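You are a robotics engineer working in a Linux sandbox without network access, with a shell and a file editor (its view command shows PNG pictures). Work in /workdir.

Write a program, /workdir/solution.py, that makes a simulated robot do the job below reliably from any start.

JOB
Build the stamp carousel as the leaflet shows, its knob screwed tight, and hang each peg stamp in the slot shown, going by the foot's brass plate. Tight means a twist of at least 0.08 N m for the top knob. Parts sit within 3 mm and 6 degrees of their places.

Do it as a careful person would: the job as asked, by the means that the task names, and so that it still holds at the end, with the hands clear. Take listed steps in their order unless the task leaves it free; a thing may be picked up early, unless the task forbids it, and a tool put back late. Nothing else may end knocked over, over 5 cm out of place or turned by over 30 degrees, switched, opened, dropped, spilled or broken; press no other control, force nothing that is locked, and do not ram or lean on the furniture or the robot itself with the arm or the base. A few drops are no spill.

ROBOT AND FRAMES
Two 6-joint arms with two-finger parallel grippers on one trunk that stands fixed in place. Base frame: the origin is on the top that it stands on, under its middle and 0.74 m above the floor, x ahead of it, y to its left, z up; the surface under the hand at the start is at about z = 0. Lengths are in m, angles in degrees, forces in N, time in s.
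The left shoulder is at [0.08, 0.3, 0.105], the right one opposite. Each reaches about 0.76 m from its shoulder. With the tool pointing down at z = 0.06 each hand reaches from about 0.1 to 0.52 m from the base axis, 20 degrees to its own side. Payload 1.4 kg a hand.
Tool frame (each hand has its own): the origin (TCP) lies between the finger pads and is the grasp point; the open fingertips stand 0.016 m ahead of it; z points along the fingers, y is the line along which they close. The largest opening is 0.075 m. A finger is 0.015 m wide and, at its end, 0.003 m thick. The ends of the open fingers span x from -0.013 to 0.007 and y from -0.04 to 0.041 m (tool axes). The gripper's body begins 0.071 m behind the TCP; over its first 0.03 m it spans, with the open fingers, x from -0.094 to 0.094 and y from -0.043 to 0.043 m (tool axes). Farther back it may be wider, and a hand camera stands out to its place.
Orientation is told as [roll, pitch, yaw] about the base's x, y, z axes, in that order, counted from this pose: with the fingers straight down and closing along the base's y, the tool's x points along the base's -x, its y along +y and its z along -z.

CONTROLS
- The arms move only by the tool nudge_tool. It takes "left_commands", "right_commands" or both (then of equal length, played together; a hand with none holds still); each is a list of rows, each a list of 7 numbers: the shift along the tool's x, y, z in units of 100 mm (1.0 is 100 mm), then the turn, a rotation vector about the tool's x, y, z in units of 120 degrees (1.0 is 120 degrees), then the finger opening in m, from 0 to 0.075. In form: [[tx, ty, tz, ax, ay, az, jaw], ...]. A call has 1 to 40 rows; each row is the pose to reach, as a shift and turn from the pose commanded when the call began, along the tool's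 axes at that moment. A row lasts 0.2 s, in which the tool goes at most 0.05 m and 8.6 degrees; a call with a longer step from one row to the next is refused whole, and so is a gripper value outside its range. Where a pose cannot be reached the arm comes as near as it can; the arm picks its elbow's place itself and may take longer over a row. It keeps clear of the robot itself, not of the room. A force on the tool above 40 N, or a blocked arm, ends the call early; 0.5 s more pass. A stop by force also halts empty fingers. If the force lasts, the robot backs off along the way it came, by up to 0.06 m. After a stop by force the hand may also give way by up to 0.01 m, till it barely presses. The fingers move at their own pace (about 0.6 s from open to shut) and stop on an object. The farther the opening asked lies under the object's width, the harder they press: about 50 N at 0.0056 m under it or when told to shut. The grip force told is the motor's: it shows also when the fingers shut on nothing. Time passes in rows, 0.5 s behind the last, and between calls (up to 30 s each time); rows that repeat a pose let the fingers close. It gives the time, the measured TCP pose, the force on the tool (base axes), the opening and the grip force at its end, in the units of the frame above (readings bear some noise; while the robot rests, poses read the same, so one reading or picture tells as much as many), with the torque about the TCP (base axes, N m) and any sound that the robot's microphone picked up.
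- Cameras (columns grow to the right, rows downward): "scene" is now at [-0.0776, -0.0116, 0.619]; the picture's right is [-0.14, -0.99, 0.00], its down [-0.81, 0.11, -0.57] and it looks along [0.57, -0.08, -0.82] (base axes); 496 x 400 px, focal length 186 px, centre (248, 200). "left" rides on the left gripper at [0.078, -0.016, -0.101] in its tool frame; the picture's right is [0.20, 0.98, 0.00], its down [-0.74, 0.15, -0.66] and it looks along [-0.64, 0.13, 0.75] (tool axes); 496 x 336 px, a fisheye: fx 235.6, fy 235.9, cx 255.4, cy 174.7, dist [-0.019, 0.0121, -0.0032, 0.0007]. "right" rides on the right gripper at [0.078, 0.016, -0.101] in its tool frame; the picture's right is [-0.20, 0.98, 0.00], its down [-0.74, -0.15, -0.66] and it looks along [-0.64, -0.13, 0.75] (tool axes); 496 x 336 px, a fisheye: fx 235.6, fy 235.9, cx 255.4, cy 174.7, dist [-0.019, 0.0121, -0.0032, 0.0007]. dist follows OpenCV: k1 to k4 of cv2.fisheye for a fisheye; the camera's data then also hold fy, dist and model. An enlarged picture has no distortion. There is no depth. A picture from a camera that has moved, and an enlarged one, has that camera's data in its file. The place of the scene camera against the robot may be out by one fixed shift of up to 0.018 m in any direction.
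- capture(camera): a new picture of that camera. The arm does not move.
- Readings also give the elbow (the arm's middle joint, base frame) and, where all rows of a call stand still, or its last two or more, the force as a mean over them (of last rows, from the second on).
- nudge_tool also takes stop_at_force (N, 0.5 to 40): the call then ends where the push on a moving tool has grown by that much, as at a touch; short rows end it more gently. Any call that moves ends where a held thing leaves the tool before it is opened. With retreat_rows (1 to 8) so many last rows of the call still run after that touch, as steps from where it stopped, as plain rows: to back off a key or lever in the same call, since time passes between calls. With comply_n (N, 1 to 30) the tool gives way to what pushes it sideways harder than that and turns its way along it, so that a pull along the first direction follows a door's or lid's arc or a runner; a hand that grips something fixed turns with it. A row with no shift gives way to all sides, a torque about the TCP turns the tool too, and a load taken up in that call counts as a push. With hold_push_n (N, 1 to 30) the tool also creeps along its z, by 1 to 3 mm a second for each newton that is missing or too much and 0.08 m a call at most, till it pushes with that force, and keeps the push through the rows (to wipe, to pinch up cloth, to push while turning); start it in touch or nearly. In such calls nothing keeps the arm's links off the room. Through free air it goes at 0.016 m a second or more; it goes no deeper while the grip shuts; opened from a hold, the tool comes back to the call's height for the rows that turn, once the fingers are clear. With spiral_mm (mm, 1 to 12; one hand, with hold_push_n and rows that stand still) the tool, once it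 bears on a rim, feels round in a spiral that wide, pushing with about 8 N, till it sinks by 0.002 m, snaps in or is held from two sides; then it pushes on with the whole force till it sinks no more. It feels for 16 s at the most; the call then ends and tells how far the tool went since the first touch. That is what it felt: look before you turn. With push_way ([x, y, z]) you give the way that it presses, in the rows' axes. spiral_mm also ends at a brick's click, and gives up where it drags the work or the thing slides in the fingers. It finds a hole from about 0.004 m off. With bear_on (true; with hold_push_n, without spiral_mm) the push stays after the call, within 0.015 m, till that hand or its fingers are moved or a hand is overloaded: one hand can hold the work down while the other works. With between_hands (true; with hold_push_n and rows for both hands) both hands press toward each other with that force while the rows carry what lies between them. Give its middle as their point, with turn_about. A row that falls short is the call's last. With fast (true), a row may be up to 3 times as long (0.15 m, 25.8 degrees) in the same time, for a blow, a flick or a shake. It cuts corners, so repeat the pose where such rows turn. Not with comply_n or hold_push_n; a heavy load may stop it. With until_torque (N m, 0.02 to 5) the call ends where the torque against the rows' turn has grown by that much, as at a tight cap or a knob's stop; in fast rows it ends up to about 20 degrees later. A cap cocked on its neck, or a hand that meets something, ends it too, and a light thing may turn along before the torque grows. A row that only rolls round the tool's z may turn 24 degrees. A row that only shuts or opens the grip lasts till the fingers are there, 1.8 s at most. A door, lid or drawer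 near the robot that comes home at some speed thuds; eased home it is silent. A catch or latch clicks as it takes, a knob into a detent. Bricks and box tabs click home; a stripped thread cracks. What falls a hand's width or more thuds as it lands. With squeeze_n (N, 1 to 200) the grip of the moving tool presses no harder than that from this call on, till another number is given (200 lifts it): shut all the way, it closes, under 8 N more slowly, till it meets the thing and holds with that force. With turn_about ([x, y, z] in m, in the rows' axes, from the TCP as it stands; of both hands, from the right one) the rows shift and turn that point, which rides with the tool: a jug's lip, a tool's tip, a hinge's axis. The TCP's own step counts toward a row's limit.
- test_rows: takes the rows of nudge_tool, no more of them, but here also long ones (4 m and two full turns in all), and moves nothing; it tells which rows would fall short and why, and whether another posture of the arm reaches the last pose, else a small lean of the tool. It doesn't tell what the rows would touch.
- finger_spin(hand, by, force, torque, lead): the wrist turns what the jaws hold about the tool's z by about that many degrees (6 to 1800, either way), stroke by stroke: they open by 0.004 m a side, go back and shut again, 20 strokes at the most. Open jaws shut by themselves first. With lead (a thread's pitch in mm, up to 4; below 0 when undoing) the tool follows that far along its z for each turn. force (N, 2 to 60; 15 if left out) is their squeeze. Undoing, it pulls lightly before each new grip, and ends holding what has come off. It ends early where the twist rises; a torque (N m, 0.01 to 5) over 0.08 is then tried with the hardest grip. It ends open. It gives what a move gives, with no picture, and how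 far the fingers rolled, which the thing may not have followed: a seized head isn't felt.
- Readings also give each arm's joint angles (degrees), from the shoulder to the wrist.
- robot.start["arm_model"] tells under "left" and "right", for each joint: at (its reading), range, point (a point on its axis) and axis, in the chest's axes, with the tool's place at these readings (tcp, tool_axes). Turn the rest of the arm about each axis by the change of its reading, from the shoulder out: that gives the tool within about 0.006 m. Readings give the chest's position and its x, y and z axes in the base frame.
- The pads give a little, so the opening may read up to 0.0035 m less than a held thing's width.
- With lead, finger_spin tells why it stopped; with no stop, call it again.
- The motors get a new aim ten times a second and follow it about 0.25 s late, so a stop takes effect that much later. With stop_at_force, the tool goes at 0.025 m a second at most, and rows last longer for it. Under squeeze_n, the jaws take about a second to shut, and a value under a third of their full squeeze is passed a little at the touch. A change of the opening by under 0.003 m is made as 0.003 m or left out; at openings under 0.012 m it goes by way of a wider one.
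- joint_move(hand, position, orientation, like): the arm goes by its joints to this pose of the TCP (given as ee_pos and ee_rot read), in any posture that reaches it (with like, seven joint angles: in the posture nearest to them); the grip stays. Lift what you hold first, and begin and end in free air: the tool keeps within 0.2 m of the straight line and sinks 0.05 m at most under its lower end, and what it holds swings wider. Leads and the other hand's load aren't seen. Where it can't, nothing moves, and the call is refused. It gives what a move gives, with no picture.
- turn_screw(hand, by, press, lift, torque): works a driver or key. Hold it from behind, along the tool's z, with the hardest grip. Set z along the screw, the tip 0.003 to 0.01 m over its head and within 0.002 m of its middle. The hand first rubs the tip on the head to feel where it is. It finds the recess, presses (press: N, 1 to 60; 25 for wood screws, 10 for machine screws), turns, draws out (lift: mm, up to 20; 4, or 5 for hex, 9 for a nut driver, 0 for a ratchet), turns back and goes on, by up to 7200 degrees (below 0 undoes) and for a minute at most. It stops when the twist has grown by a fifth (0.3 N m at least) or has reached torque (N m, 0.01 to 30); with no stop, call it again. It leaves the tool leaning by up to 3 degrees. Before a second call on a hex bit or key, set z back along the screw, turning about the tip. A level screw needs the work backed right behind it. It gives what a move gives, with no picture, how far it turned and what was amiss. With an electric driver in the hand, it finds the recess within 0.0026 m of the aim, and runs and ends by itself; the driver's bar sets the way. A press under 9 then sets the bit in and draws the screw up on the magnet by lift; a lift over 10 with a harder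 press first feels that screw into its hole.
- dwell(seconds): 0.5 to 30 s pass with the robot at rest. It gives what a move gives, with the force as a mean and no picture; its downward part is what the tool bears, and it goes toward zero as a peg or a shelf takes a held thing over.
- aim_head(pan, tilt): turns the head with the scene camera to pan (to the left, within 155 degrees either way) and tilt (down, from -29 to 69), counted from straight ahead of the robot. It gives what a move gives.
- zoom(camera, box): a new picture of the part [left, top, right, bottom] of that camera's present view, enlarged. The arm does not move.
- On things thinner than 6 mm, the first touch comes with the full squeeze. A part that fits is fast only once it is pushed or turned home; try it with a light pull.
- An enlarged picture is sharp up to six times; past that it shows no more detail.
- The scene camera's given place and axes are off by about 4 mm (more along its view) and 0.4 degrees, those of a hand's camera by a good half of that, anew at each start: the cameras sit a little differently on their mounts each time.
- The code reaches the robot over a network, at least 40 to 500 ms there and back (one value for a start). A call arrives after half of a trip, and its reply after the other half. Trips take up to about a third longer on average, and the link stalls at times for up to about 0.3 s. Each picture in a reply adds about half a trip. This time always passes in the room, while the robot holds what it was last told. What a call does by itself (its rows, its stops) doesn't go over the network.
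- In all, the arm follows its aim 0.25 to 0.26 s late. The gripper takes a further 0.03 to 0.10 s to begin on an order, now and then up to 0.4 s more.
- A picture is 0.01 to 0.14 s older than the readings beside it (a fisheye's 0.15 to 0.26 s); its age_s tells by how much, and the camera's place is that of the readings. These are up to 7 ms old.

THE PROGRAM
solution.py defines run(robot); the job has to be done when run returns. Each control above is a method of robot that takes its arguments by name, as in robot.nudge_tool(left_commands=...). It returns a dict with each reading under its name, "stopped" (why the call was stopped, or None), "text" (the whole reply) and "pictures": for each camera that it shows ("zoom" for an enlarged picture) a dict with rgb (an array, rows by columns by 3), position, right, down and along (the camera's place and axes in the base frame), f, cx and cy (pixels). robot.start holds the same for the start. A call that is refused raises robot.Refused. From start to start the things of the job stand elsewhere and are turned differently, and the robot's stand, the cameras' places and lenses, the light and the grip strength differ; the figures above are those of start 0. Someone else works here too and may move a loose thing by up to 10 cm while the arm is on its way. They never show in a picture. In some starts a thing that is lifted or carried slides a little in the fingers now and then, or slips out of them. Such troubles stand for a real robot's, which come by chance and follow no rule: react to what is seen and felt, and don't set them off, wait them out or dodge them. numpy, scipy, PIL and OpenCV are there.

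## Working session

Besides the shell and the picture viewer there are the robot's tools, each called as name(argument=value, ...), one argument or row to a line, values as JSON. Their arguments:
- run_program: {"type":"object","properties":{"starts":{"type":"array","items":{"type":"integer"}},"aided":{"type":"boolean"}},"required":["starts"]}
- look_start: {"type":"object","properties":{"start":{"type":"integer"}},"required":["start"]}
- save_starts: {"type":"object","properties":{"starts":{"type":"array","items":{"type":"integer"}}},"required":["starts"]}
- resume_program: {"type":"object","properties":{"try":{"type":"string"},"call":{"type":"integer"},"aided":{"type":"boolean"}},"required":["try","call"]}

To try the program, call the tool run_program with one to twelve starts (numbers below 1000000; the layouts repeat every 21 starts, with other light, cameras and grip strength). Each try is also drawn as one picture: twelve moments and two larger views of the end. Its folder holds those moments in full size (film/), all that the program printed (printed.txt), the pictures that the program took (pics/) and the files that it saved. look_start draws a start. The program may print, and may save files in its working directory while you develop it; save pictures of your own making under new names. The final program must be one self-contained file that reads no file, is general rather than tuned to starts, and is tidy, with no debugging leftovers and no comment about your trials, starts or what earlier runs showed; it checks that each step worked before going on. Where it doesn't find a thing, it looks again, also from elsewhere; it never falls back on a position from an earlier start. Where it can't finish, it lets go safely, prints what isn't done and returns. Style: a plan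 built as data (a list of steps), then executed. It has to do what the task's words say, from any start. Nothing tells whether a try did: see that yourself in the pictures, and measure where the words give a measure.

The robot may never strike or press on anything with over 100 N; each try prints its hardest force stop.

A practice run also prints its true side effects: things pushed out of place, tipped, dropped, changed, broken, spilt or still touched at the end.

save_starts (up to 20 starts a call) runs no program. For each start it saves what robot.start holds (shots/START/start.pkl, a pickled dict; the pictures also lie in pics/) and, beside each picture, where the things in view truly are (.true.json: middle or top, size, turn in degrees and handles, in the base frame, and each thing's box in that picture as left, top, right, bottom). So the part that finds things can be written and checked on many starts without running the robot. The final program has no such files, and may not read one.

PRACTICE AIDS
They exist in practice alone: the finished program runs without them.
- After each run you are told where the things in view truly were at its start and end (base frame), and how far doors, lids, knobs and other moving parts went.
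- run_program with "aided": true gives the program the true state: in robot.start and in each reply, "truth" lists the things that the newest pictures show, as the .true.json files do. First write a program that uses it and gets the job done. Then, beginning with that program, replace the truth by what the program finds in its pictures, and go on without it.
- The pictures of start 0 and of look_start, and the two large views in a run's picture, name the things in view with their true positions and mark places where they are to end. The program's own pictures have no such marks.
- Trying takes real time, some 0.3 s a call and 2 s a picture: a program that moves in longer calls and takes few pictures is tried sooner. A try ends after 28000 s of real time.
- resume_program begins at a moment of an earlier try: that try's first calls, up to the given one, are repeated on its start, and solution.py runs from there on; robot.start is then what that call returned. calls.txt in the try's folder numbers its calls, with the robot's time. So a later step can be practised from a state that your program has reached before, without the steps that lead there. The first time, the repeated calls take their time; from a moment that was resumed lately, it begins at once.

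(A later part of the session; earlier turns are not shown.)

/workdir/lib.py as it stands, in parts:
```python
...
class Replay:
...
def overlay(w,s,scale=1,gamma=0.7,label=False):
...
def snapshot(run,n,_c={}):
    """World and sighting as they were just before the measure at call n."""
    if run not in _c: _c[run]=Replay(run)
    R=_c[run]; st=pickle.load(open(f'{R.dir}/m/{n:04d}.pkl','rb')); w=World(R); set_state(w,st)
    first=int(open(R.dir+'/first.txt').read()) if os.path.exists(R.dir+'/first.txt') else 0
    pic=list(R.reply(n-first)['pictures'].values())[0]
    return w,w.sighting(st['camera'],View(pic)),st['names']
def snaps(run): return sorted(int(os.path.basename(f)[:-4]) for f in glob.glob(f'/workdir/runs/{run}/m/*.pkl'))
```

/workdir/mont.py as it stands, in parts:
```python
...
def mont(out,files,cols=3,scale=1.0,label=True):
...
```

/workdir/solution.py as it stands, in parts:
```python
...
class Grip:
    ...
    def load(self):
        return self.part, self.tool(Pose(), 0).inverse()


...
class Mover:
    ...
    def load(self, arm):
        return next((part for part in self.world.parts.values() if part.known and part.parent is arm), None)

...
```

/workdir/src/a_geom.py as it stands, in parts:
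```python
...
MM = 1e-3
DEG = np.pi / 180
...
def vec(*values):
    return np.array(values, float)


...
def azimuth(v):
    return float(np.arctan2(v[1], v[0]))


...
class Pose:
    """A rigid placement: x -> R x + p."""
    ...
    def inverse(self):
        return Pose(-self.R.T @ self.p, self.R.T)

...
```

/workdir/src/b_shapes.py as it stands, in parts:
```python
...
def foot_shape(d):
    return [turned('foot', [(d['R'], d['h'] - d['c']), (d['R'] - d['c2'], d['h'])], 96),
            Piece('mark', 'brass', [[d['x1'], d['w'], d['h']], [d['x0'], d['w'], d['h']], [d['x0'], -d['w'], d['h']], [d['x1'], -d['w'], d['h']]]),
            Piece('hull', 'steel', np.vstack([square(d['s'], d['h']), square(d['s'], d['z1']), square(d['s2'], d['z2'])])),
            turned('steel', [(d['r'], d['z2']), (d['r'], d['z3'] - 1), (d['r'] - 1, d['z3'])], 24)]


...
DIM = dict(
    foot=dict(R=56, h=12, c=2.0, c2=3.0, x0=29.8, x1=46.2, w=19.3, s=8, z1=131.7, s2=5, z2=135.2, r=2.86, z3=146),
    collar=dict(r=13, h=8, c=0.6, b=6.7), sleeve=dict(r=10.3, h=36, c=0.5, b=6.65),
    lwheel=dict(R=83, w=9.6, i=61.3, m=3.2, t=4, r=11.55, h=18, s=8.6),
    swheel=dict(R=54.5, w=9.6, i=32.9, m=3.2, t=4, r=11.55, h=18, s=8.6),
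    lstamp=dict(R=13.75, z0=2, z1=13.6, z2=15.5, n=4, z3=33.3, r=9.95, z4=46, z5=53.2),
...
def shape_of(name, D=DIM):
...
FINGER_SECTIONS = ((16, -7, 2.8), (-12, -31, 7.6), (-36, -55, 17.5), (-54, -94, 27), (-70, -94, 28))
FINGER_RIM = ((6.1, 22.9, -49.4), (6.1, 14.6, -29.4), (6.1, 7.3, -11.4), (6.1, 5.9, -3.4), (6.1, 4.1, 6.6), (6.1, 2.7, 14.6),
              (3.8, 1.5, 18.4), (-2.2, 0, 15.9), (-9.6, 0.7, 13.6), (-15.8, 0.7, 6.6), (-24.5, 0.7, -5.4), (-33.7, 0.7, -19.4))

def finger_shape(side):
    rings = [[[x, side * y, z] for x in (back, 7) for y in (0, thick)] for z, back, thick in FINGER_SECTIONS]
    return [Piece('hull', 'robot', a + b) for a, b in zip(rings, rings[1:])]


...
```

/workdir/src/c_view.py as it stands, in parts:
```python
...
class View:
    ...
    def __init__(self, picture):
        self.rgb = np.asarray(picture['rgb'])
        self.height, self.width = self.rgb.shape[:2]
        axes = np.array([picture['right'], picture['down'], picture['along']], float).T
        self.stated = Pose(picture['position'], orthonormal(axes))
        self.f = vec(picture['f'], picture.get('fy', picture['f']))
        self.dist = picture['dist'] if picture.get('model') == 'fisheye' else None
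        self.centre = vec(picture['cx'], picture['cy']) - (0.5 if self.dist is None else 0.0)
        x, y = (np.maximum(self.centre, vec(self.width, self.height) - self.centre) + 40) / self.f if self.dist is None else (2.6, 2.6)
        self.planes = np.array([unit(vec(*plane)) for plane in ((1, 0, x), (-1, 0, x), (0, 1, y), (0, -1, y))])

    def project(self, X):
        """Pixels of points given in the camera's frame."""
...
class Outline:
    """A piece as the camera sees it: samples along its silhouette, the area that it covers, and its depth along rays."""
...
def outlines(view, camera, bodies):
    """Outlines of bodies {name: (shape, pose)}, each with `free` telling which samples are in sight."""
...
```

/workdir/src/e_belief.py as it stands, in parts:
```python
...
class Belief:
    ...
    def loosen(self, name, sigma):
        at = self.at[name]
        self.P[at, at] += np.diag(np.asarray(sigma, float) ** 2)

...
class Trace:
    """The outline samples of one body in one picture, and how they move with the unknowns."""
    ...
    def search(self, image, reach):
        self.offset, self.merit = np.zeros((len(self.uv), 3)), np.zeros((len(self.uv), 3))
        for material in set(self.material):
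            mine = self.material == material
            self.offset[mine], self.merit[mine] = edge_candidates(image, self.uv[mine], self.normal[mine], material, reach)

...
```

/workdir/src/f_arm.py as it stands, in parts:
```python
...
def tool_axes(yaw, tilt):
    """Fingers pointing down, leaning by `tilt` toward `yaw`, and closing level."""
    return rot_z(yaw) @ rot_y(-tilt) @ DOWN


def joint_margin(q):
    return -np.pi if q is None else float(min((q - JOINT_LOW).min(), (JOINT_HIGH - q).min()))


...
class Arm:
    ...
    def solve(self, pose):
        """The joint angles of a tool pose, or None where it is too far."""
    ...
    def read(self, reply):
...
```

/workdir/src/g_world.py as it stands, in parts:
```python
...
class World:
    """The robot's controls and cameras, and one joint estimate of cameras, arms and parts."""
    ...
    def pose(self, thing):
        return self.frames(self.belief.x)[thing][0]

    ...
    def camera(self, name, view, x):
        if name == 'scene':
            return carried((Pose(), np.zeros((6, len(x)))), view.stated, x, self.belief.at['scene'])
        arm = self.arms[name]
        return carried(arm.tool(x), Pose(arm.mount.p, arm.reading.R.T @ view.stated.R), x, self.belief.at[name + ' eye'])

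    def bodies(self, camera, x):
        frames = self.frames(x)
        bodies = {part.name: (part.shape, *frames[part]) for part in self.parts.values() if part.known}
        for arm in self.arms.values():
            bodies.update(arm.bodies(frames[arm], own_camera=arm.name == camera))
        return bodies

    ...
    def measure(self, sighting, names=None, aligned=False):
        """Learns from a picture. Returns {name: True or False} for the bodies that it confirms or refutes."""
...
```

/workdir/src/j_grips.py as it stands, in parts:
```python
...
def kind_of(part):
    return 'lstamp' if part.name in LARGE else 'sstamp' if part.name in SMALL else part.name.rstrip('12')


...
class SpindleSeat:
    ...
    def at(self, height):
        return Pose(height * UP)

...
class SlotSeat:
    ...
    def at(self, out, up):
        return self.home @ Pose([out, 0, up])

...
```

run_program(
  starts=[5],
)

```text
start 5: the program ran to its end; ended at 101 s after 69 calls; force stops 0; side effects: none; picture: runs/013_start5/film.png
truly, at the start (base frame, m): carousel foot middle [0.326, 0.022, 0.073], turned -84.0 degrees; brass collar middle [0.461, 0.22, 0.004], turned -179.0 degrees; spindle sleeve middle [0.427, 0.17, 0.018], turned 175.0 degrees; large slotted wheel middle [0.425, -0.188, 0.009], turned -95.0 degrees; spindle sleeve middle [0.492, 0.007, 0.018], turned 157.0 degrees; small slotted wheel middle [0.167, -0.051, 0.009], turned -99.0 degrees; brass collar middle [0.391, 0.243, 0.004], turned -146.0 degrees; large red peg stamp middle [0.204, 0.071, 0.027], turned 145.0 degrees; large orange peg stamp middle [0.259, 0.191, 0.027], turned -153.0 degrees; large yellow peg stamp middle [0.171, 0.176, 0.027], turned -177.0 degrees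; large green peg stamp middle [0.344, 0.125, 0.027], turned -174.0 degrees; large teal peg stamp middle [0.249, 0.14, 0.027], turned -176.0 degrees; large blue peg stamp middle [0.338, 0.232, 0.027], turned 160.0 degrees; large purple peg stamp middle [0.341, 0.179, 0.027], turned -161.0 degrees; large pink peg stamp middle [0.229, 0.298, 0.027], turned 155.0 degrees; small white peg stamp middle [0.218, -0.151, 0.024], turned -172.0 degrees
truly, at the end (base frame, m): carousel foot middle [0.326, 0.022, 0.073], turned -84.0 degrees; brass collar middle [0.461, 0.22, 0.004], turned -179.0 degrees; spindle sleeve middle [0.427, 0.17, 0.018], turned 175.0 degrees; large slotted wheel middle [0.425, -0.188, 0.009], turned -95.0 degrees; spindle sleeve middle [0.492, 0.007, 0.018], turned 157.0 degrees; small slotted wheel middle [0.167, -0.051, 0.009], turned -99.0 degrees; brass collar middle [0.391, 0.243, 0.004], turned -146.0 degrees; large red peg stamp middle [0.204, 0.071, 0.027], turned 145.0 degrees; large orange peg stamp middle [0.259, 0.191, 0.027], turned -153.0 degrees; large yellow peg stamp middle [0.171, 0.176, 0.027], turned -177.0 degrees; large green peg stamp middle [0.344, 0.125, 0.027], turned -174.0 degrees; large teal peg stamp middle [0.249, 0.14, 0.027], turned -176.0 degrees; large blue peg stamp middle [0.338, 0.232, 0.027], turned 160.0 degrees; large purple peg stamp middle [0.341, 0.179, 0.027], turned -161.0 degrees; large pink peg stamp middle [0.229, 0.298, 0.027], turned 155.0 degrees; small white peg stamp middle [0.218, -0.151, 0.024], turned -172.0 degrees
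```

```bash
cd /workdir && cat runs/013_start5/dev.txt | cut -c1-150; python3 t15.py 013_start5 | cut -c1-90
```

```text
1 move left 8 t=2.2 at=[359.8 220.3 159.9] miss=[ 0.2 -0.3  0.1  0.  -0.3 -0.2] w=75.0 g=0.1 F=[0.2, -0.2, 1.3] T=[-0.01, -0.03, 0.03]  
still2 cmd [0. 0. 0.] err [0. 0. 0.] moved [0.  0.  0.  0.1 0.1 0. ]
still2 cmd [0. 0. 0.] err [-0.1  0.   0. ] moved [-0.1  0.   0.   0.   0.   0. ]
still2 cmd [0. 0. 0.] err [-0.1  0.   0. ] moved [0. 0. 0. 0. 0. 0.]
still2 cmd [0. 0. 0.] err [-0.1  0.   0. ] moved [0. 0. 0. 0. 0. 0.]
still10 cmd [0. 0. 0.] err [-0.1  0.   0. ] moved [0. 0. 0. 0. 0. 0.]
still10 cmd [0. 0. 0.] err [-0.1  0.   0. ] moved [ 0.   0.   0.  -0.1 -0.1 -0. ]
still10 cmd [0. 0. 0.] err [-0.1  0.   0. ] moved [0. 0. 0. 0. 0. 0.]
x.5 cmd [0.5 0.  0. ] err [-0.6  0.   0. ] moved [0. 0. 0. 0. 0. 0.]
x.5 cmd [1. 0. 0.] err [ 0.  -0.7  0.6] moved [ 1.1 -0.7  0.6 -0.  -0.  -0.1]
x.5 cmd [1.5 0.  0. ] err [-0.4 -0.3  0.6] moved [0.1 0.4 0.  0.  0.  0.1]
x.5 cmd [2. 0. 0.] err [-0.9 -0.3  0.5] moved [ 0.   0.  -0.1  0.   0.   0. ]
x.5 cmd [2.5 0.  0. ] err [-1.3 -0.3  0.5] moved [0.1 0.  0.  0.  0.  0. ]
x.5 cmd [3. 0. 0.] err [-0.9  0.2  0. ] moved [ 0.9  0.5 -0.5  0.   0.   0. ]
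x.5 cmd [3.5 0.  0. ] err [-1.4  0.2  0. ] moved [0. 0. 0. 0. 0. 0.]
x.5 cmd [4. 0. 0.] err [-1.1 -0.6  0. ] moved [ 0.8 -0.8  0.   0.   0.   0. ]
-z.5 cmd [ 4.   0.  -0.5] err [-1.  -0.2  0.5] moved [0.1 0.4 0.  0.  0.  0. ]
-z.5 cmd [ 4.  0. -1.] err [-1.  -0.2  1. ] moved [0. 0. 0. 0. 0. 0.]
-z.5 cmd [ 4.   0.  -1.5] err [-0.4 -0.2  0.3] moved [ 0.6  0.  -1.2  0.  -0.1  0. ]
-z.5 cmd [ 4.  0. -2.] err [-0.4 -0.2  0.8] moved [0. 0. 0. 0. 0. 0.]
-z.5 cmd [ 4.   0.  -2.5] err [-0.3  0.1  0.5] moved [ 0.1  0.3 -0.8  0.   0.   0. ]
-z.5 cmd [ 4.  0. -3.] err [ 0.  -0.5  0.5] moved [ 0.3 -0.6 -0.5  0.   0.  -0.1]
-z.5 cmd [ 4.   0.  -3.5] err [-0.3 -0.1 -0.3] moved [-0.3  0.4 -1.3 -0.   0.1  0.1]
-z.5 cmd [ 4.  0. -4.] err [-0.3 -0.1  0.2] moved [0. 0. 0. 0. 0. 0.]
y.5 cmd [ 4.   0.5 -4. ] err [-0.3 -0.6  0.2] moved [0. 0. 0. 0. 0. 0.]
y.5 cmd [ 4.  1. -4.] err [-0.4 -0.3 -0.2] moved [-0.1  0.8 -0.4  0.   0.   0. ]
y.5 cmd [ 4.   1.5 -4. ] err [-0.4 -0.8 -0.2] moved [0. 0. 0. 0. 0. 0.]
y.5 cmd [ 4.  2. -4.] err [ 0.1 -0.1 -0.4] moved [ 0.5  1.2 -0.2  0.   0.   0. ]
y.5 cmd [ 4.   2.5 -4. ] err [-0.1 -0.3 -0.7] moved [-0.2  0.3 -0.3  0.   0.   0. ]
y.5 cmd [ 4.  3. -4.] err [-0.5 -0.3 -0.7] moved [-0.4  0.5  0.   0.   0.   0. ]
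y.5 cmd [ 4.   3.5 -4. ] err [ 0.  -0.3 -0.8] moved [ 0.5  0.5 -0.1  0.1 -0.1  0. ]
y.5 cmd [ 4.  4. -4.] err [-0.2 -0.5 -1.2] moved [-0.2  0.3 -0.4  0.   0.   0. ]
(1, 0, 0) 1 n1 h1 cmd [14.  4. -4.] err [-0.2 -0.1 -0.1] moved [10.   0.4  1.1 -0.1 -0.2 -0. ]
(1, 0, 0) -1 n1 h1 cmd [ 4.  4. -4.] err [ 0.8  0.1 -0.5] moved [-9.   0.2 -0.4 -0.  -0.  -0.3]
(1, 0, 0) 1 n5 h1 cmd [14.  4. -4.] err [-0.1 -0.5  0.1] moved [ 9.1 -0.6  0.6  0.   0.   0.3]
(1, 0, 0) -1 n5 h1 cmd [ 4.  4. -4.] err [ 1.  -0.3 -0.3] moved [-8.9  0.2 -0.4 -0.  -0.  -0.3]
(1, 0, 0) 1 n5 h8 cmd [14.  4. -4.] err [-1.4  0.1 -1. ] moved [ 7.6  0.4 -0.7  0.1  0.2  0.3]
(1, 0, 0) -1 n5 h8 cmd [ 4.  4. -4.] err [ 0.7 -0.4 -0.4] moved [-7.9 -0.5  0.6 -0.1 -0.2 -0.2]
(1, 0, 0) 1 n15 h1 cmd [14.  4. -4.] err [-1.3 -0.2 -0.9] moved [ 8.   0.2 -0.5 -0.   0.1  0.2]
(1, 0, 0) -1 n15 h1 cmd [ 4.  4. -4.] err [ 0.  -0.6 -1.1] moved [-8.7 -0.4 -0.2 -0.   0.  -0.2]
(0, 1, 0) 1 n1 h1 cmd [ 4. 14. -4.] err [ 0.3 -0.6 -0.8] moved [ 0.3 10.   0.3  0.1 -0.2  0.2]
(0, 1, 0) -1 n1 h1 cmd [ 4.  4. -4.] err [-0.6 -1.1 -0.1] moved [ -0.9 -10.5   0.7  -0.2   0.   -0.3]
(0, 1, 0) 1 n5 h1 cmd [ 4. 14. -4.] err [ 0.9 -0.5 -1.2] moved [ 1.5 10.6 -1.1  0.2 -0.   0.3]
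(0, 1, 0) -1 n5 h1 cmd [ 4.  4. -4.] err [-0.3 -0.1 -0.8] moved [-1.2 -9.6  0.4 -0.1  0.3 -0.3]
(0, 1, 0) 1 n5 h8 cmd [ 4. 14. -4.] err [ 0.6 -0.8 -0.3] moved [ 0.9  9.3  0.5  0.1 -0.3  0.4]
(0, 1, 0) -1 n5 h8 cmd [ 4.  4. -4.] err [-1.  -0.7 -0.8] moved [-1.6 -9.9 -0.5 -0.2  0.2 -0.4]
(0, 1, 0) 1 n15 h1 cmd [ 4. 14. -4.] err [ 0.4 -0.8 -0.6] moved [ 1.4  9.9  0.2  0.2 -0.2  0.3]
(0, 1, 0) -1 n15 h1 cmd [ 4.  4. -4.] err [-1.2 -1.  -0.8] moved [ -1.6 -10.2  -0.2  -0.2   0.2  -0.3]
(0, 0, 1) 1 n1 h1 cmd [4. 4. 6.] err [-0.1 -1.6 -1.3] moved [ 1.1 -0.6  9.5 -0.1 -0.2 -0.1]
(0, 0, 1) -1 n1 h1 cmd [ 4.  4. -4.] err [-0.9 -1.3 -0.3] moved [-0.8  0.3 -9.   0.1  0.3  0.2]
(0, 0, 1) 1 n5 h1 cmd [4. 4. 6.] err [ 0.  -1.1 -0.7] moved [ 0.9  0.2  9.6 -0.1 -0.3 -0.1]
(0, 0, 1) -1 n5 h1 cmd [ 4.  4. -4.] err [-0.4 -0.2 -0.8] moved [ -0.4   0.9 -10.1   0.1   0.3   0.2]
(0, 0, 1) 1 n5 h8 cmd [4. 4. 6.] err [ 0.1 -0.8 -0.3] moved [ 0.5 -0.6 10.5 -0.1 -0.3 -0.1]
(0, 0, 1) -1 n5 h8 cmd [ 4.  4. -4.] err [-1.1 -0.3  0.2] moved [-1.2  0.5 -9.5  0.1  0.3  0.1]
(0, 0, 1) 1 n15 h1 cmd [4. 4. 6.] err [ 0.3 -0.9 -0.8] moved [ 1.4 -0.6  9.  -0.1 -0.3 -0.1]
(0, 0, 1) -1 n15 h1 cmd [ 4.  4. -4.] err [-0.8 -0.8 -0.3] moved [-1.1  0.1 -9.5  0.1  0.2 -0. ]
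4 f 1117 shift [-2.56 -0.95] [-3.11 -2.73] dpos [0. 0. 0.] age 0.188 0.192 ['4.74 times; i
6 f 954 shift [-3.29 -1.47] [-2.63 -1.93] dpos [0. 0. 0.] age 0.186 0.179 ['4.05 times; it
8 f 819 shift [-1.98 -2.02] [-1.69 -1.86] dpos [0. 0. 0.] age 0.193 0.197 ['3.48 times; it
10 f 707 shift [-1.74 -1.93] [-2.17 -1.24] dpos [0. 0. 0.] age 0.187 0.19 ['3.00 times; it
12 f 252 shift [-135.14  240.33] [10.87 -3.41] dpos [0. 0. 0.] age 0.194 0.165 ['1.07 time
14 f 948 shift [-1.29 -2.5 ] [-2.18 -2.03] dpos [0. 0. 0.] age 0.192 0.186 ['4.02 times; i
taken
dict_keys(['position', 'right', 'down', 'along', 'f', 'cx', 'cy', 'age_s', 'rgb'])
```

```bash
cd /workdir && python3 - <<'E'
s=open('src/c_view.py').read()
s=s.replace("vec(picture['cx'], picture['cy']) - (0.5 if self.dist is None else 0.0)","vec(picture['cx'], picture['cy']) - 0.5")
open('src/c_view.py','w').write(s)
import re,numpy as np
s=open('src/b_shapes.py').read()
a=s.index('FINGER_RIM = '); b=s.index('\n\n\ndef finger_shape')
ns={}; exec(s[a:b],ns); R=np.round(np.array(ns['FINGER_RIM'])+[-0.2,0,-0.2],1)
t=['(%g, %g, %g)'%tuple(r) for r in R]
s=s[:a]+'FINGER_RIM = ('+', '.join(t[:6])+',\n              '+', '.join(t[6:])+')'+s[b:]
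open('src/b_shapes.py','w').write(s)
E
cat > t17.py <<'E'
# refit snapshots with the present code; print support
exec(open('lib.py').read())
run=sys.argv[1]; ns=[int(a) for a in sys.argv[2:]] or snaps(run); ims=[]
prev=None
for n in ns:
    w,s,names=snapshot(run,n)
    if prev and prev[0]==n-1 and s.view.dist is None: w.belief.x,w.belief.P=prev[1:]
    else:
        for k in('left','right'): w.belief.loosen(k+' eye',[0]*3+[0.15*DEG]*3)
    t=time.time(); w.measure(s,names); prev=(n,w.belief.x,w.belief.P)
    print(n,'%.2fs'%(time.time()-t),' '.join(f'{k}:{x[0]:.2f}/{x[1]:.0f}' for k,x in w.support.items() if x[1]>6 and (x[0]<0.8 or s.view.dist is None)))
    ims.append(overlay(w,s))
mont('/tmp/m.png',ims[:9],3)
E
python3 t17.py 012_start1
```

```text
157 0.14s foot:0.57/51
159 0.13s foot:0.58/65 sleeve2:0.69/9
161 0.08s green:0.67/163 blue:0.88/16 pink:0.64/46
168 0.13s foot:0.50/54
169 0.06s lwheel:0.98/58 green:0.88/101 blue:0.68/60 collar2:0.93/49
171 0.13s 
172 0.06s lwheel:0.99/72 green:0.89/97 sleeve2:0.89/87 knob:0.93/29
174 0.13s foot:0.54/80
175 0.07s lwheel:0.99/82 green:0.84/64 sleeve2:0.89/94 knob:0.52/15
181 0.13s foot:0.54/83 green:0.79/13
182 0.10s lwheel:0.02/75 green:0.77/58 sleeve2:0.65/91 knob:0.10/14
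187 0.11s foot:0.55/73 green:0.64/8
188 0.12s foot:0.00/36 lwheel:0.83/81 green:0.56/29 sleeve2:0.88/74
195 0.29s foot:0.40/45
198 0.21s foot:0.52/34 lwheel:0.75/32
200 0.51s foot:0.57/25 lwheel:0.60/21
202 0.09s foot:0.75/54 red:0.66/164
207 0.41s foot:0.32/13
208 0.15s foot:0.17/40 lwheel:0.09/33 red:0.89/101 teal:1.00/14
210 0.34s foot:0.21/43
211 0.05s lwheel:0.69/122 red:0.86/94 white:0.68/40
213 0.33s foot:0.43/68 white:0.74/16
214 0.11s foot:0.37/21 lwheel:0.18/83 red:0.88/101 white:0.69/24
219 0.33s foot:0.48/63 green:0.00/6
220 0.10s foot:0.09/23 lwheel:0.13/77 red:0.89/100
226 0.33s foot:0.41/56 white:0.78/16
227 0.10s foot:0.22/28 lwheel:0.13/81 red:0.83/62
235 0.44s foot:0.42/38
```

```bash
cd /workdir && python3 - <<'E'
exec(open('/workdir/lib.py').read())
ims=[]
for n,box in((159,None),(198,None),(213,None)):
    w,s,names=snapshot('012_start1',n); w.measure(s,names); im=overlay(w,s,3,0.55)
    uv=s.view.project(w.camera(s.camera,s.view,w.belief.x)[0].inverse()(w.pose(w.foot).p))*3
    x,y=np.clip(uv-[250,200],0,[1488-500,1008-400]).astype(int); ims.append(im[y:y+400,x:x+500])
w,s,names=snapshot('012_start1',202); w.measure(s,names); ims.append(overlay(w,s,1,0.55))
w,s,names=snapshot('012_start1',208); w.measure(s,names); ims.append(overlay(w,s,1,0.55))
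w,s,names=snapshot('012_start1',161); w.measure(s,names); ims.append(overlay(w,s,1,0.55))
mont('/tmp/m.png',ims,3)
E
```

```text
Traceback (most recent call last):
  File "<stdin>", line 4, in <module>
  File "<string>", line 45, in snapshot
  File "/workdir/src/g_world.py", line 49, in __init__
    self.arms = {name: Arm(name, self.belief, robot.start) for name in ('left', 'right')}
                       ~~~^^^^^^^^^^^^^^^^^^^^^^^^^^^^^^^^
  File "/workdir/src/f_arm.py", line 45, in __init__
    self.shapes = dict(palm=palm_shape(self.side), finger={s: finger_shape(s) for s in (1, -1)}, rim={s: rim_shape(s) for s in (1, -1)})
                            ~~~~~~~~~~^^^^^^^^^^^
  File "/workdir/src/b_shapes.py", line 123, in palm_shape
    return [box((-94, 7), (-43, 43), (-92, -62)), box((-96, -14), (-30, 30), (-200, -92)),
            ~~~^^^^^^^^^^^^^^^^^^^^^^^^^^^^^^^^^
TypeError: 'NoneType' object is not callable
```

View /tmp/m.png

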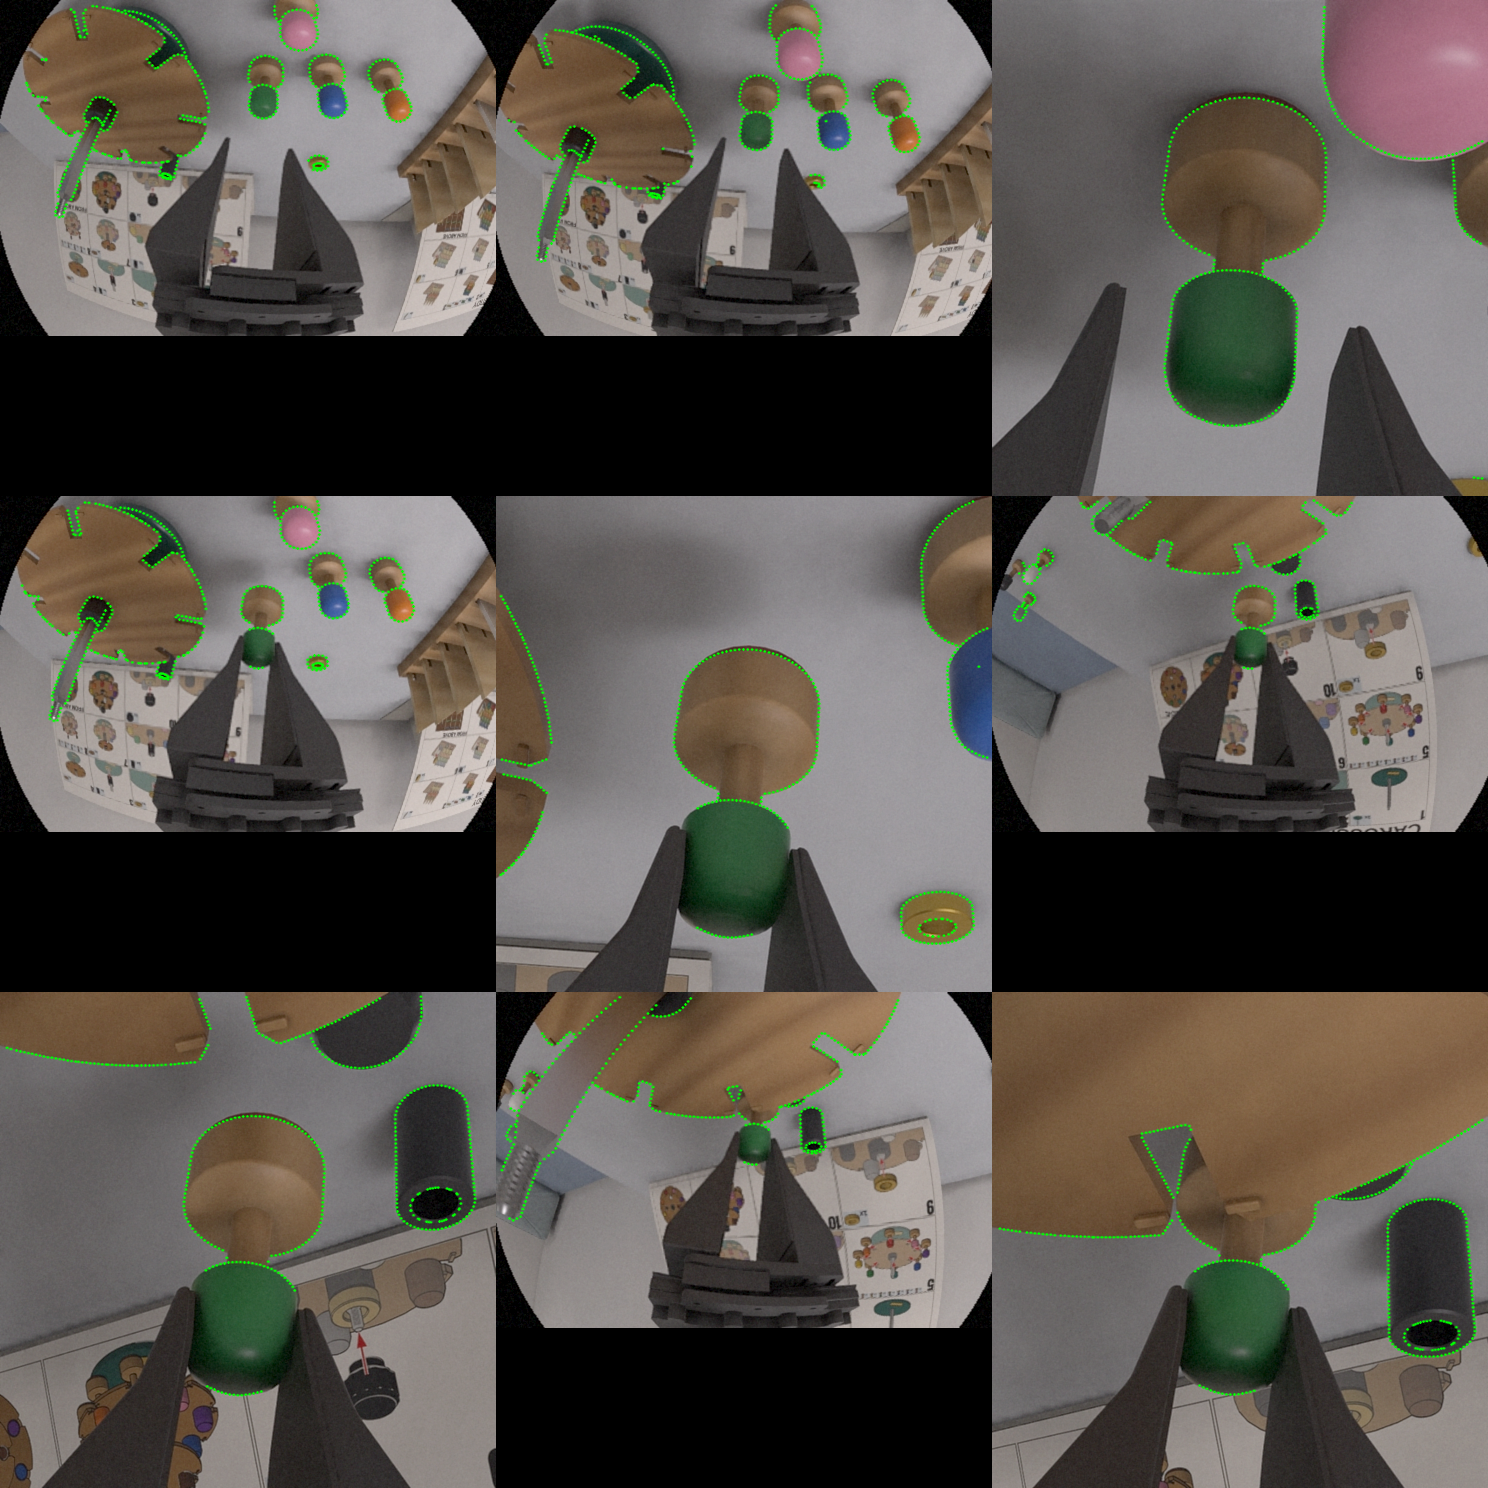

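```bash
cd /workdir && python3 - <<'E'
exec(open('/workdir/lib.py').read())
ims=[]
for n in (159,198,213):
    w,s,names=snapshot('012_start1',n); w.measure(s,names); im=overlay(w,s,3,0.45)
    uv=s.view.project(w.camera(s.camera,s.view,w.belief.x)[0].inverse()(w.pose(w.foot).p))*3
    x,y=np.clip(uv-[250,200],0,[1488-500,1008-400]).astype(int); ims.append(im[y:y+400,x:x+500])
for n in (202,208,214):
    w,s,names=snapshot('012_start1',n); w.measure(s,names); ims.append(overlay(w,s,1,0.45))
mont('/tmp/m.png',ims,3)
E
```

```text
(no output)
```

View /tmp/m.png

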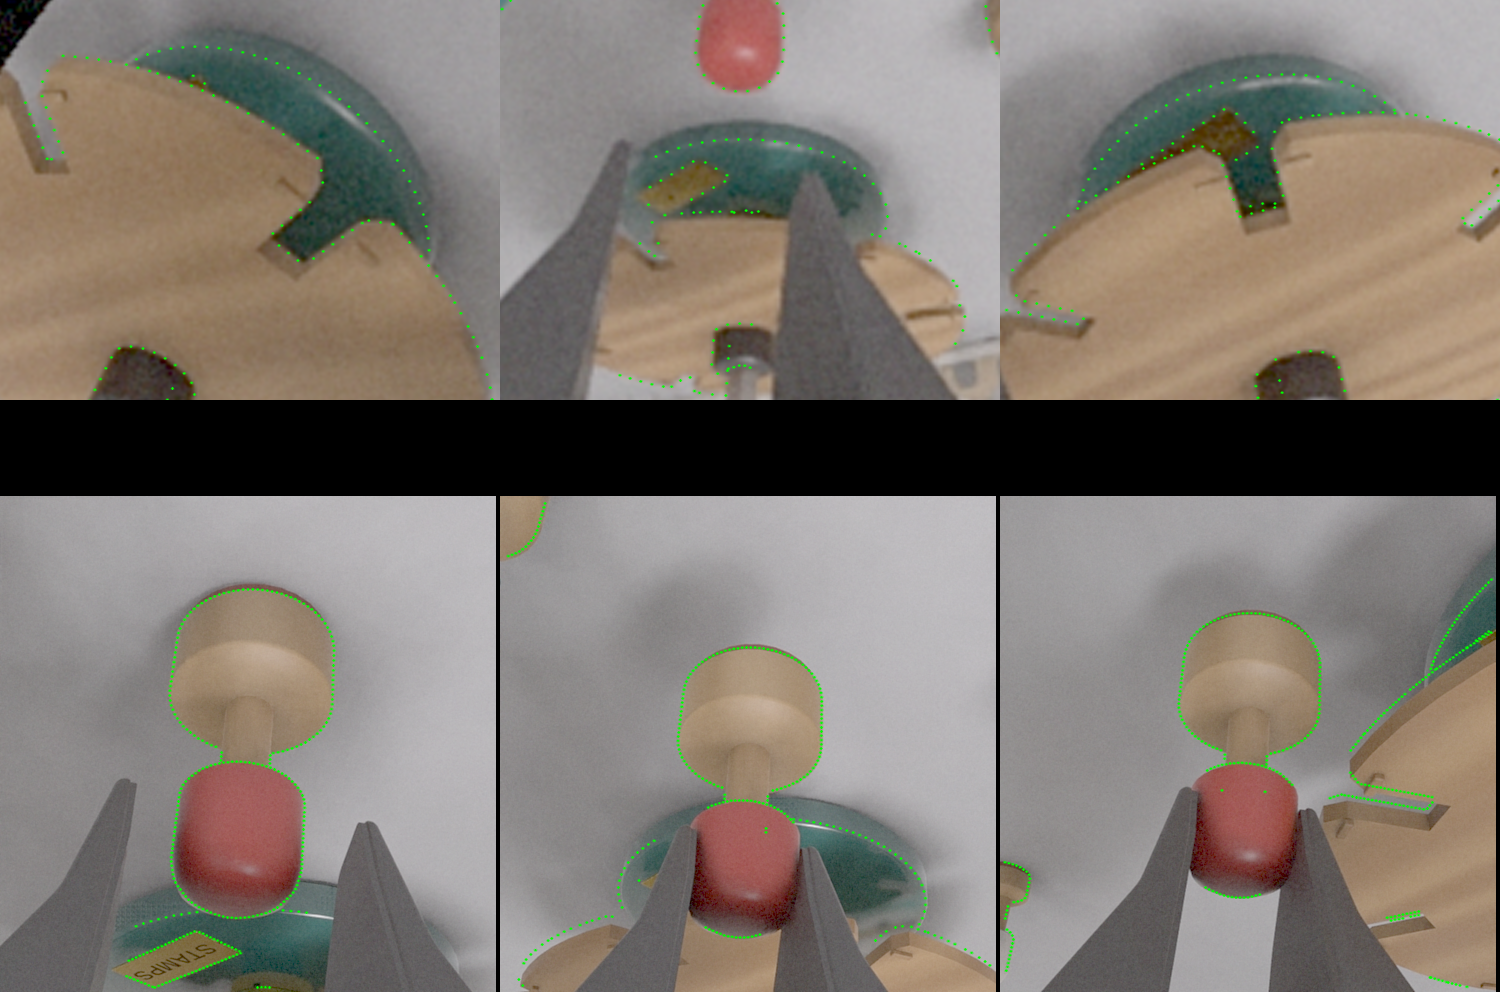

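```bash
cd /workdir && python3 - <<'E'
s=open('src/b_shapes.py').read()
s=s.replace("[(d['R'], d['h'] - d['c']), (d['R'] - d['c2'], d['h'])], 96)","[(d['R'], d['z0']), (d['R'], d['h'] - d['c']), (d['R'] - d['c2'], d['h'])], 96)")
s=s.replace("foot=dict(R=56, h=12,","foot=dict(R=56, h=12, z0=1.5,")
open('src/b_shapes.py','w').write(s)
E
cat > t18.py <<'E'
# fit dims: t18.py kind dims runs...
exec(open('lib.py').read())
import copy
from scipy.spatial import cKDTree
kind,keys=sys.argv[1],sys.argv[2].split(','); data=[]
for run in sys.argv[3:]:
    for n in snaps(run):
        w,s,names=snapshot(run,n)
        if s.camera=='scene': continue
        ps=[p for p in w.parts.values() if p.known and kind_of(p)==kind]
        if not ps: continue
        seen=outlines(s.view,w.camera(s.camera,s.view,w.belief.x)[0],{k:b[:2] for k,b in w.bodies(s.camera,w.belief.x).items()})
        ps=[p for p in ps if sum(o.free.sum()*min(1,o.spacing/6) for o in seen if o.name==p.name)>float(os.environ.get('MIN',35))]
        for p in ps: data.append((run,n,p.name))
data=[data[i] for i in np.unique(np.linspace(0,len(data)-1,60).astype(int))]; print(len(data))
for it in range(3):
    H=np.eye(len(keys))/1.0; g=np.zeros(len(keys)); sup=[]
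    for run,n,name in data:
        w,s,_=snapshot(run,n); p=w.parts[name]; at=w.belief.at[name]
        P=np.zeros_like(w.belief.P); sig=np.r_[[1.0*MM]*3,[1.0*DEG]*3]; P[at,at]=np.diag(sig**2)
        x,_,S=w.fit(s,[name],P)
        if S.get(name,(0,))[0]<0.4: continue
        sup.append(S[name][0]); cam,cs=w.camera(s.camera,s.view,x); B=w.bodies(s.camera,x)
        seen=[o for o in outlines(s.view,cam,{k:b[:2] for k,b in B.items()}) if o.name==name and o.free.any()]
        t=Trace(s.view,name,seen,cam,cs,*B[name][1:]); t.search(s.image,int(2+3*np.median(t.blur)))
        fit=t.merit*np.exp(-0.5*(t.offset/(2*t.blur[:,None]))**2); k=fit.argmax(1); i=np.arange(len(k)); r=t.offset[i,k]; wt=fit[i,k]/(fit[i,k]+0.08)*t.weight/t.blur**2
        Jd=[]
        for key in keys:
            D=copy.deepcopy(DIM); D[kind][key]+=0.2; sh=shape_of(name,D); col=[]
            for o in seen:
                o2=Outline(sh[p.shape.index(o.piece)],o.pose,s.view)
                if not o2.valid: col.append(np.zeros(o.free.sum())); continue
                _,j=cKDTree(np.c_[o2.uv,6*o2.normal]).query(np.c_[o.uv,6*o.normal][o.free]); nn=(o2.normal[j]+o.normal[o.free])/2
                col.append(np.clip(np.sum((o2.uv[j]-o.uv[o.free])*nn,1)/0.2,-12,12))
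            Jd.append(np.concatenate(col))
        J=np.c_[t.J*sig,np.array(Jd).T]; A=J.T@(wt[:,None]*J); b=J.T@(wt*r); A[:6,:6]+=np.eye(6); K=A[6:,:6]@np.linalg.inv(A[:6,:6])
        H+=A[6:,6:]-K@A[:6,6:]; g+=b[6:]-K@b[:6]
    d=np.linalg.solve(H,g)
    for key,v in zip(keys,d): DIM[kind][key]=round(DIM[kind][key]+v,2)
    print('support %.3f n=%d'%(np.mean(sup),len(sup)),{k:float(DIM[kind][k]) for k in keys},np.sqrt(np.diag(np.linalg.inv(H))))
E
python3 t18.py foot z0,c,c2,x0,x1,w,z1,z2,s2,r 012_start1; python3 t18.py lwheel R,w,i,m,t,r,h 012_start1;  python3 t18.py lstamp R,z0,z1,n,z3,r,z4,z5 012_start1
```

```text
14
support 0.627 n=11 {'z0': 1.44, 'c': 1.8, 'c2': 3.0, 'x0': 29.75, 'x1': 45.93, 'w': 19.28, 'z1': 131.86, 'z2': 135.34, 's2': 5.24, 'r': 2.74} [0.3  0.95 1.   0.43 0.38 0.32 0.2  0.75 0.63 0.04]
support 0.617 n=12 {'z0': 1.44, 'c': 1.89, 'c2': 3.0, 'x0': 29.63, 'x1': 45.84, 'w': 19.3, 'z1': 131.88, 'z2': 135.12, 's2': 5.51, 'r': 2.7} [0.3  0.99 1.   0.41 0.37 0.32 0.22 0.65 0.53 0.04]
support 0.615 n=12 {'z0': 1.39, 'c': 1.96, 'c2': 3.0, 'x0': 29.64, 'x1': 45.9, 'w': 19.33, 'z1': 131.89, 'z2': 135.33, 's2': 5.35, 'r': 2.7} [0.3  0.99 1.   0.41 0.37 0.32 0.22 0.36 0.37 0.04]
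23
support 0.971 n=23 {'R': 82.98, 'w': 9.57, 'i': 61.34, 'm': 3.36, 't': 4.15, 'r': 11.76, 'h': 17.62} [0.12 0.08 0.1  0.05 0.08 0.07 0.17]
support 0.972 n=23 {'R': 83.01, 'w': 9.56, 'i': 61.36, 'm': 3.4, 't': 4.14, 'r': 11.81, 'h': 17.42} [0.09 0.08 0.08 0.05 0.08 0.07 0.17]
support 0.972 n=23 {'R': 83.08, 'w': 9.56, 'i': 61.42, 'm': 3.4, 't': 4.12, 'r': 11.84, 'h': 17.4} [0.08 0.08 0.08 0.05 0.08 0.07 0.17]
19
support 0.877 n=19 {'R': 13.81, 'z0': 2.24, 'z1': 13.77, 'n': 3.96, 'z3': 33.35, 'r': 9.89, 'z4': 46.09, 'z5': 53.43} [0.03 0.24 0.23 0.03 0.22 0.04 0.24 0.21]
support 0.875 n=19 {'R': 13.81, 'z0': 2.33, 'z1': 13.89, 'n': 3.96, 'z3': 33.39, 'r': 9.86, 'z4': 46.07, 'z5': 53.53} [0.03 0.25 0.24 0.04 0.23 0.04 0.25 0.21]
support 0.879 n=19 {'R': 13.81, 'z0': 2.36, 'z1': 13.95, 'n': 3.96, 'z3': 33.4, 'r': 9.86, 'z4': 46.1, 'z5': 53.58} [0.03 0.26 0.25 0.04 0.24 0.04 0.26 0.22]
```

```bash
cd /workdir && python3 - <<'E'
exec(open('/workdir/lib.py').read())
w=World(Replay('010_start1'))
for foot in ((0.30,0.02),(0.33,0.03),(0.35,0.02)):
  for an in ('left','right'):
    a=w.arms[an]; head=azimuth(vec(*foot,0)-a.shoulder)
    for z in (0.158,0.170):
      row=[]
      for yaw in np.arange(-120,121,30):
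        ok=[t for t in range(0,40) if joint_margin(a.solve(Pose([*foot,z],tool_axes(head+yaw*DEG,t*DEG))))>1*DEG]
        q=a.solve(Pose([*foot,z],tool_axes(head+yaw*DEG,0)))
        row.append('%s(%s)'%(ok[0] if ok else '-', '%.0f'%(q[3]/DEG) if q is not None else '-'))
      print(foot,an,z,' '.join(row))
print(Replay('010_start1').start['arm_model']['left'])
E
```

```text
(0.3, 0.02) left 0.158 0(86) -(88) 6(91) 5(93) 5(94) 5(93) 6(91) -(88) 0(86)
(0.3, 0.02) left 0.17 -(89) -(91) 10(94) 8(97) 7(98) 8(97) 10(94) -(91) -(89)
(0.3, 0.02) right 0.158 -(89) -(92) 12(97) 9(103) 8(-) 9(103) 12(97) -(92) -(89)
(0.3, 0.02) right 0.17 -(92) -(96) 16(102) 11(-) 10(-) 11(-) 16(102) -(96) -(92)
(0.33, 0.03) left 0.158 0(87) -(89) 8(93) 7(96) 6(98) 7(96) 8(93) -(89) 0(87)
(0.33, 0.03) left 0.17 -(90) -(93) 12(97) 9(101) 9(103) 9(101) 12(97) -(93) -(90)
(0.33, 0.03) right 0.158 -(93) -(99) 18(-) 13(-) 12(-) 13(-) 18(-) -(99) -(93)
(0.33, 0.03) right 0.17 -(97) -(104) 22(-) 15(-) 14(-) 15(-) 22(-) -(104) -(97)
(0.35, 0.02) left 0.158 -(89) -(93) 12(98) 9(105) 9(-) 9(105) 12(98) -(93) -(89)
(0.35, 0.02) left 0.17 -(93) -(97) 17(103) 12(-) 11(-) 12(-) 17(103) -(97) -(93)
(0.35, 0.02) right 0.158 -(94) -(101) 19(-) 13(-) 12(-) 13(-) 19(-) -(101) -(94)
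(0.35, 0.02) right 0.17 -(98) -(-) 23(-) 16(-) 14(-) 16(-) 23(-) -(-) -(98)
{'at': [0.28, 24.96, 0.0, 72.55, 82.33, 89.91, 0.4], 'range': [[-148.0, 173.0], [-88.0, 118.0], [0.0, 0.0], [2.0, 175.0], [-88.0, 88.0], [2.0, 178.0], [-118.0, 118.0]], 'point': [[0.06, 0.3, -0.0409], [0.08, 0.2999, 0.0], [0.08, 0.2999, 0.0], [0.1914, 0.2993, 0.2394], [0.4422, 0.2981, 0.2668], [0.4819, 0.298, 0.1929], [0.4425, 0.2981, 0.1575]], 'axis': [[0.0, 0.0, -1.0], [0.0048, 1.0, 0.0], [0.0, 0.0, 0.0], [0.0048, 1.0, 0.0], [0.0048, 1.0, 0.0], [1.0, -0.0048, 0.0027], [-0.0027, 0.0015, 1.0]], 'slides': [False, False, False, False, False, False, False], 'tcp': [0.3988, 0.2978, 0.0264], 'tool_axes': [[-1.0, -0.0022, -0.0027], [-0.0022, 1.0, -0.0015], [0.0027, -0.0015, -1.0]]}
```

```bash
cd /workdir && python3 - <<'E'
import pickle,numpy as np,os,glob
for run in ('010_start1','012_start1','013_start5'):
    L=pickle.load(open(f'runs/{run}/log.pkl','rb'))
    for k in ('nudge_tool','capture','zoom'):
        t=[e[3] for e in L if e[0]==k]; print(run,k,len(t),'%.2f'%np.mean(t),'%.0f'%np.sum(t))
    n=np.array([[1,len(e[1].get('left_commands',e[1].get('right_commands'))),e[3]] for e in L if e[0]=='nudge_tool']); print(' per call,row',np.linalg.lstsq(n[:,:2],n[:,2],rcond=None)[0])
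    print(' wall',os.path.getmtime(f'runs/{run}/log.pkl')-os.path.getmtime(f'runs/{run}/solution.py'))
for r in sorted(glob.glob('runs/009*')+glob.glob('runs/007*')): print(r,[int(os.path.getmtime(f))%10000 for f in (sorted(glob.glob(r+'/pics/*.png'))[3],sorted(glob.glob(r+'/pics/*.png'))[-1],r+'/log.pkl')])
L=pickle.load(open(f'runs/012_start1/log.pkl','rb')); print(L[0][2]['text'])
E
```

```text
010_start1 nudge_tool 55 1.71 94
010_start1 capture 29 0.65 19
010_start1 zoom 24 0.59 14
 per call,row [0.61498231 0.16471607]
 wall 161.2061643600464
012_start1 nudge_tool 52 1.47 76
012_start1 capture 16 0.63 10
012_start1 zoom 12 0.87 10
 per call,row [0.87101308 0.1550226 ]
 wall 157.97915983200073
013_start5 nudge_tool 56 1.05 59
013_start5 capture 6 0.56 3
013_start5 zoom 6 0.53 3
 per call,row [0.42794287 0.11059638]
 wall 66.88469052314758
runs/007_start1 [0, 0, 6601]
runs/007_start2 [0, 0, 6588]
runs/009_start0 [0, 0, 7856]
runs/009_start12 [0, 0, 7843]
runs/009_start16 [0, 0, 7842]
runs/009_start17 [0, 0, 7857]
runs/009_start19 [0, 0, 7846]
runs/009_start3 [0, 0, 7843]
runs/009_start7 [0, 0, 7855]
clock: 198.4
left_ee_pos: [0.2228, 0.3538, 0.2509]
left_ee_rot: [-2.2, -35.6, 14.3]
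left_wrist_force: [0.4, 1.7, -0.4]
left_torque: [0.0, 0.02, 0.02]
left_grip_width: 0.03
left_finger_force: 0.0
left_joint angles: [-23.9, -35.3, 0.0, 102.1, 78.2, 82.2, -7.8]
left_elbow: [-0.061, 0.246, 0.3211]
right_ee_pos: [0.2188, -0.3639, 0.2559]
right_ee_rot: [0.5, -35.7, -10.2]
right_wrist_force: [-0.4, -1.2, 0.9]
right_torque: [-0.01, -0.01, -0.01]
right_grip_width: 0.0319
right_finger_force: 0.0
right_joint angles: [-29.2, -34.2, 0.0, 100.2, 79.9, 78.6, -15.6]
right_elbow: [-0.0519, -0.2368, 0.323]
right joints allow a turn about the tool's z of: [130.0, -120.0]
chest position: [0.0001, 0.0001, 0.105]
chest axes: [[1.0, 0.0, 0.0], [0.0, 1.0, 0.0], [0.0, 0.0, 1.0]]
head pan, tilt: [-0.1, 55.0]
```

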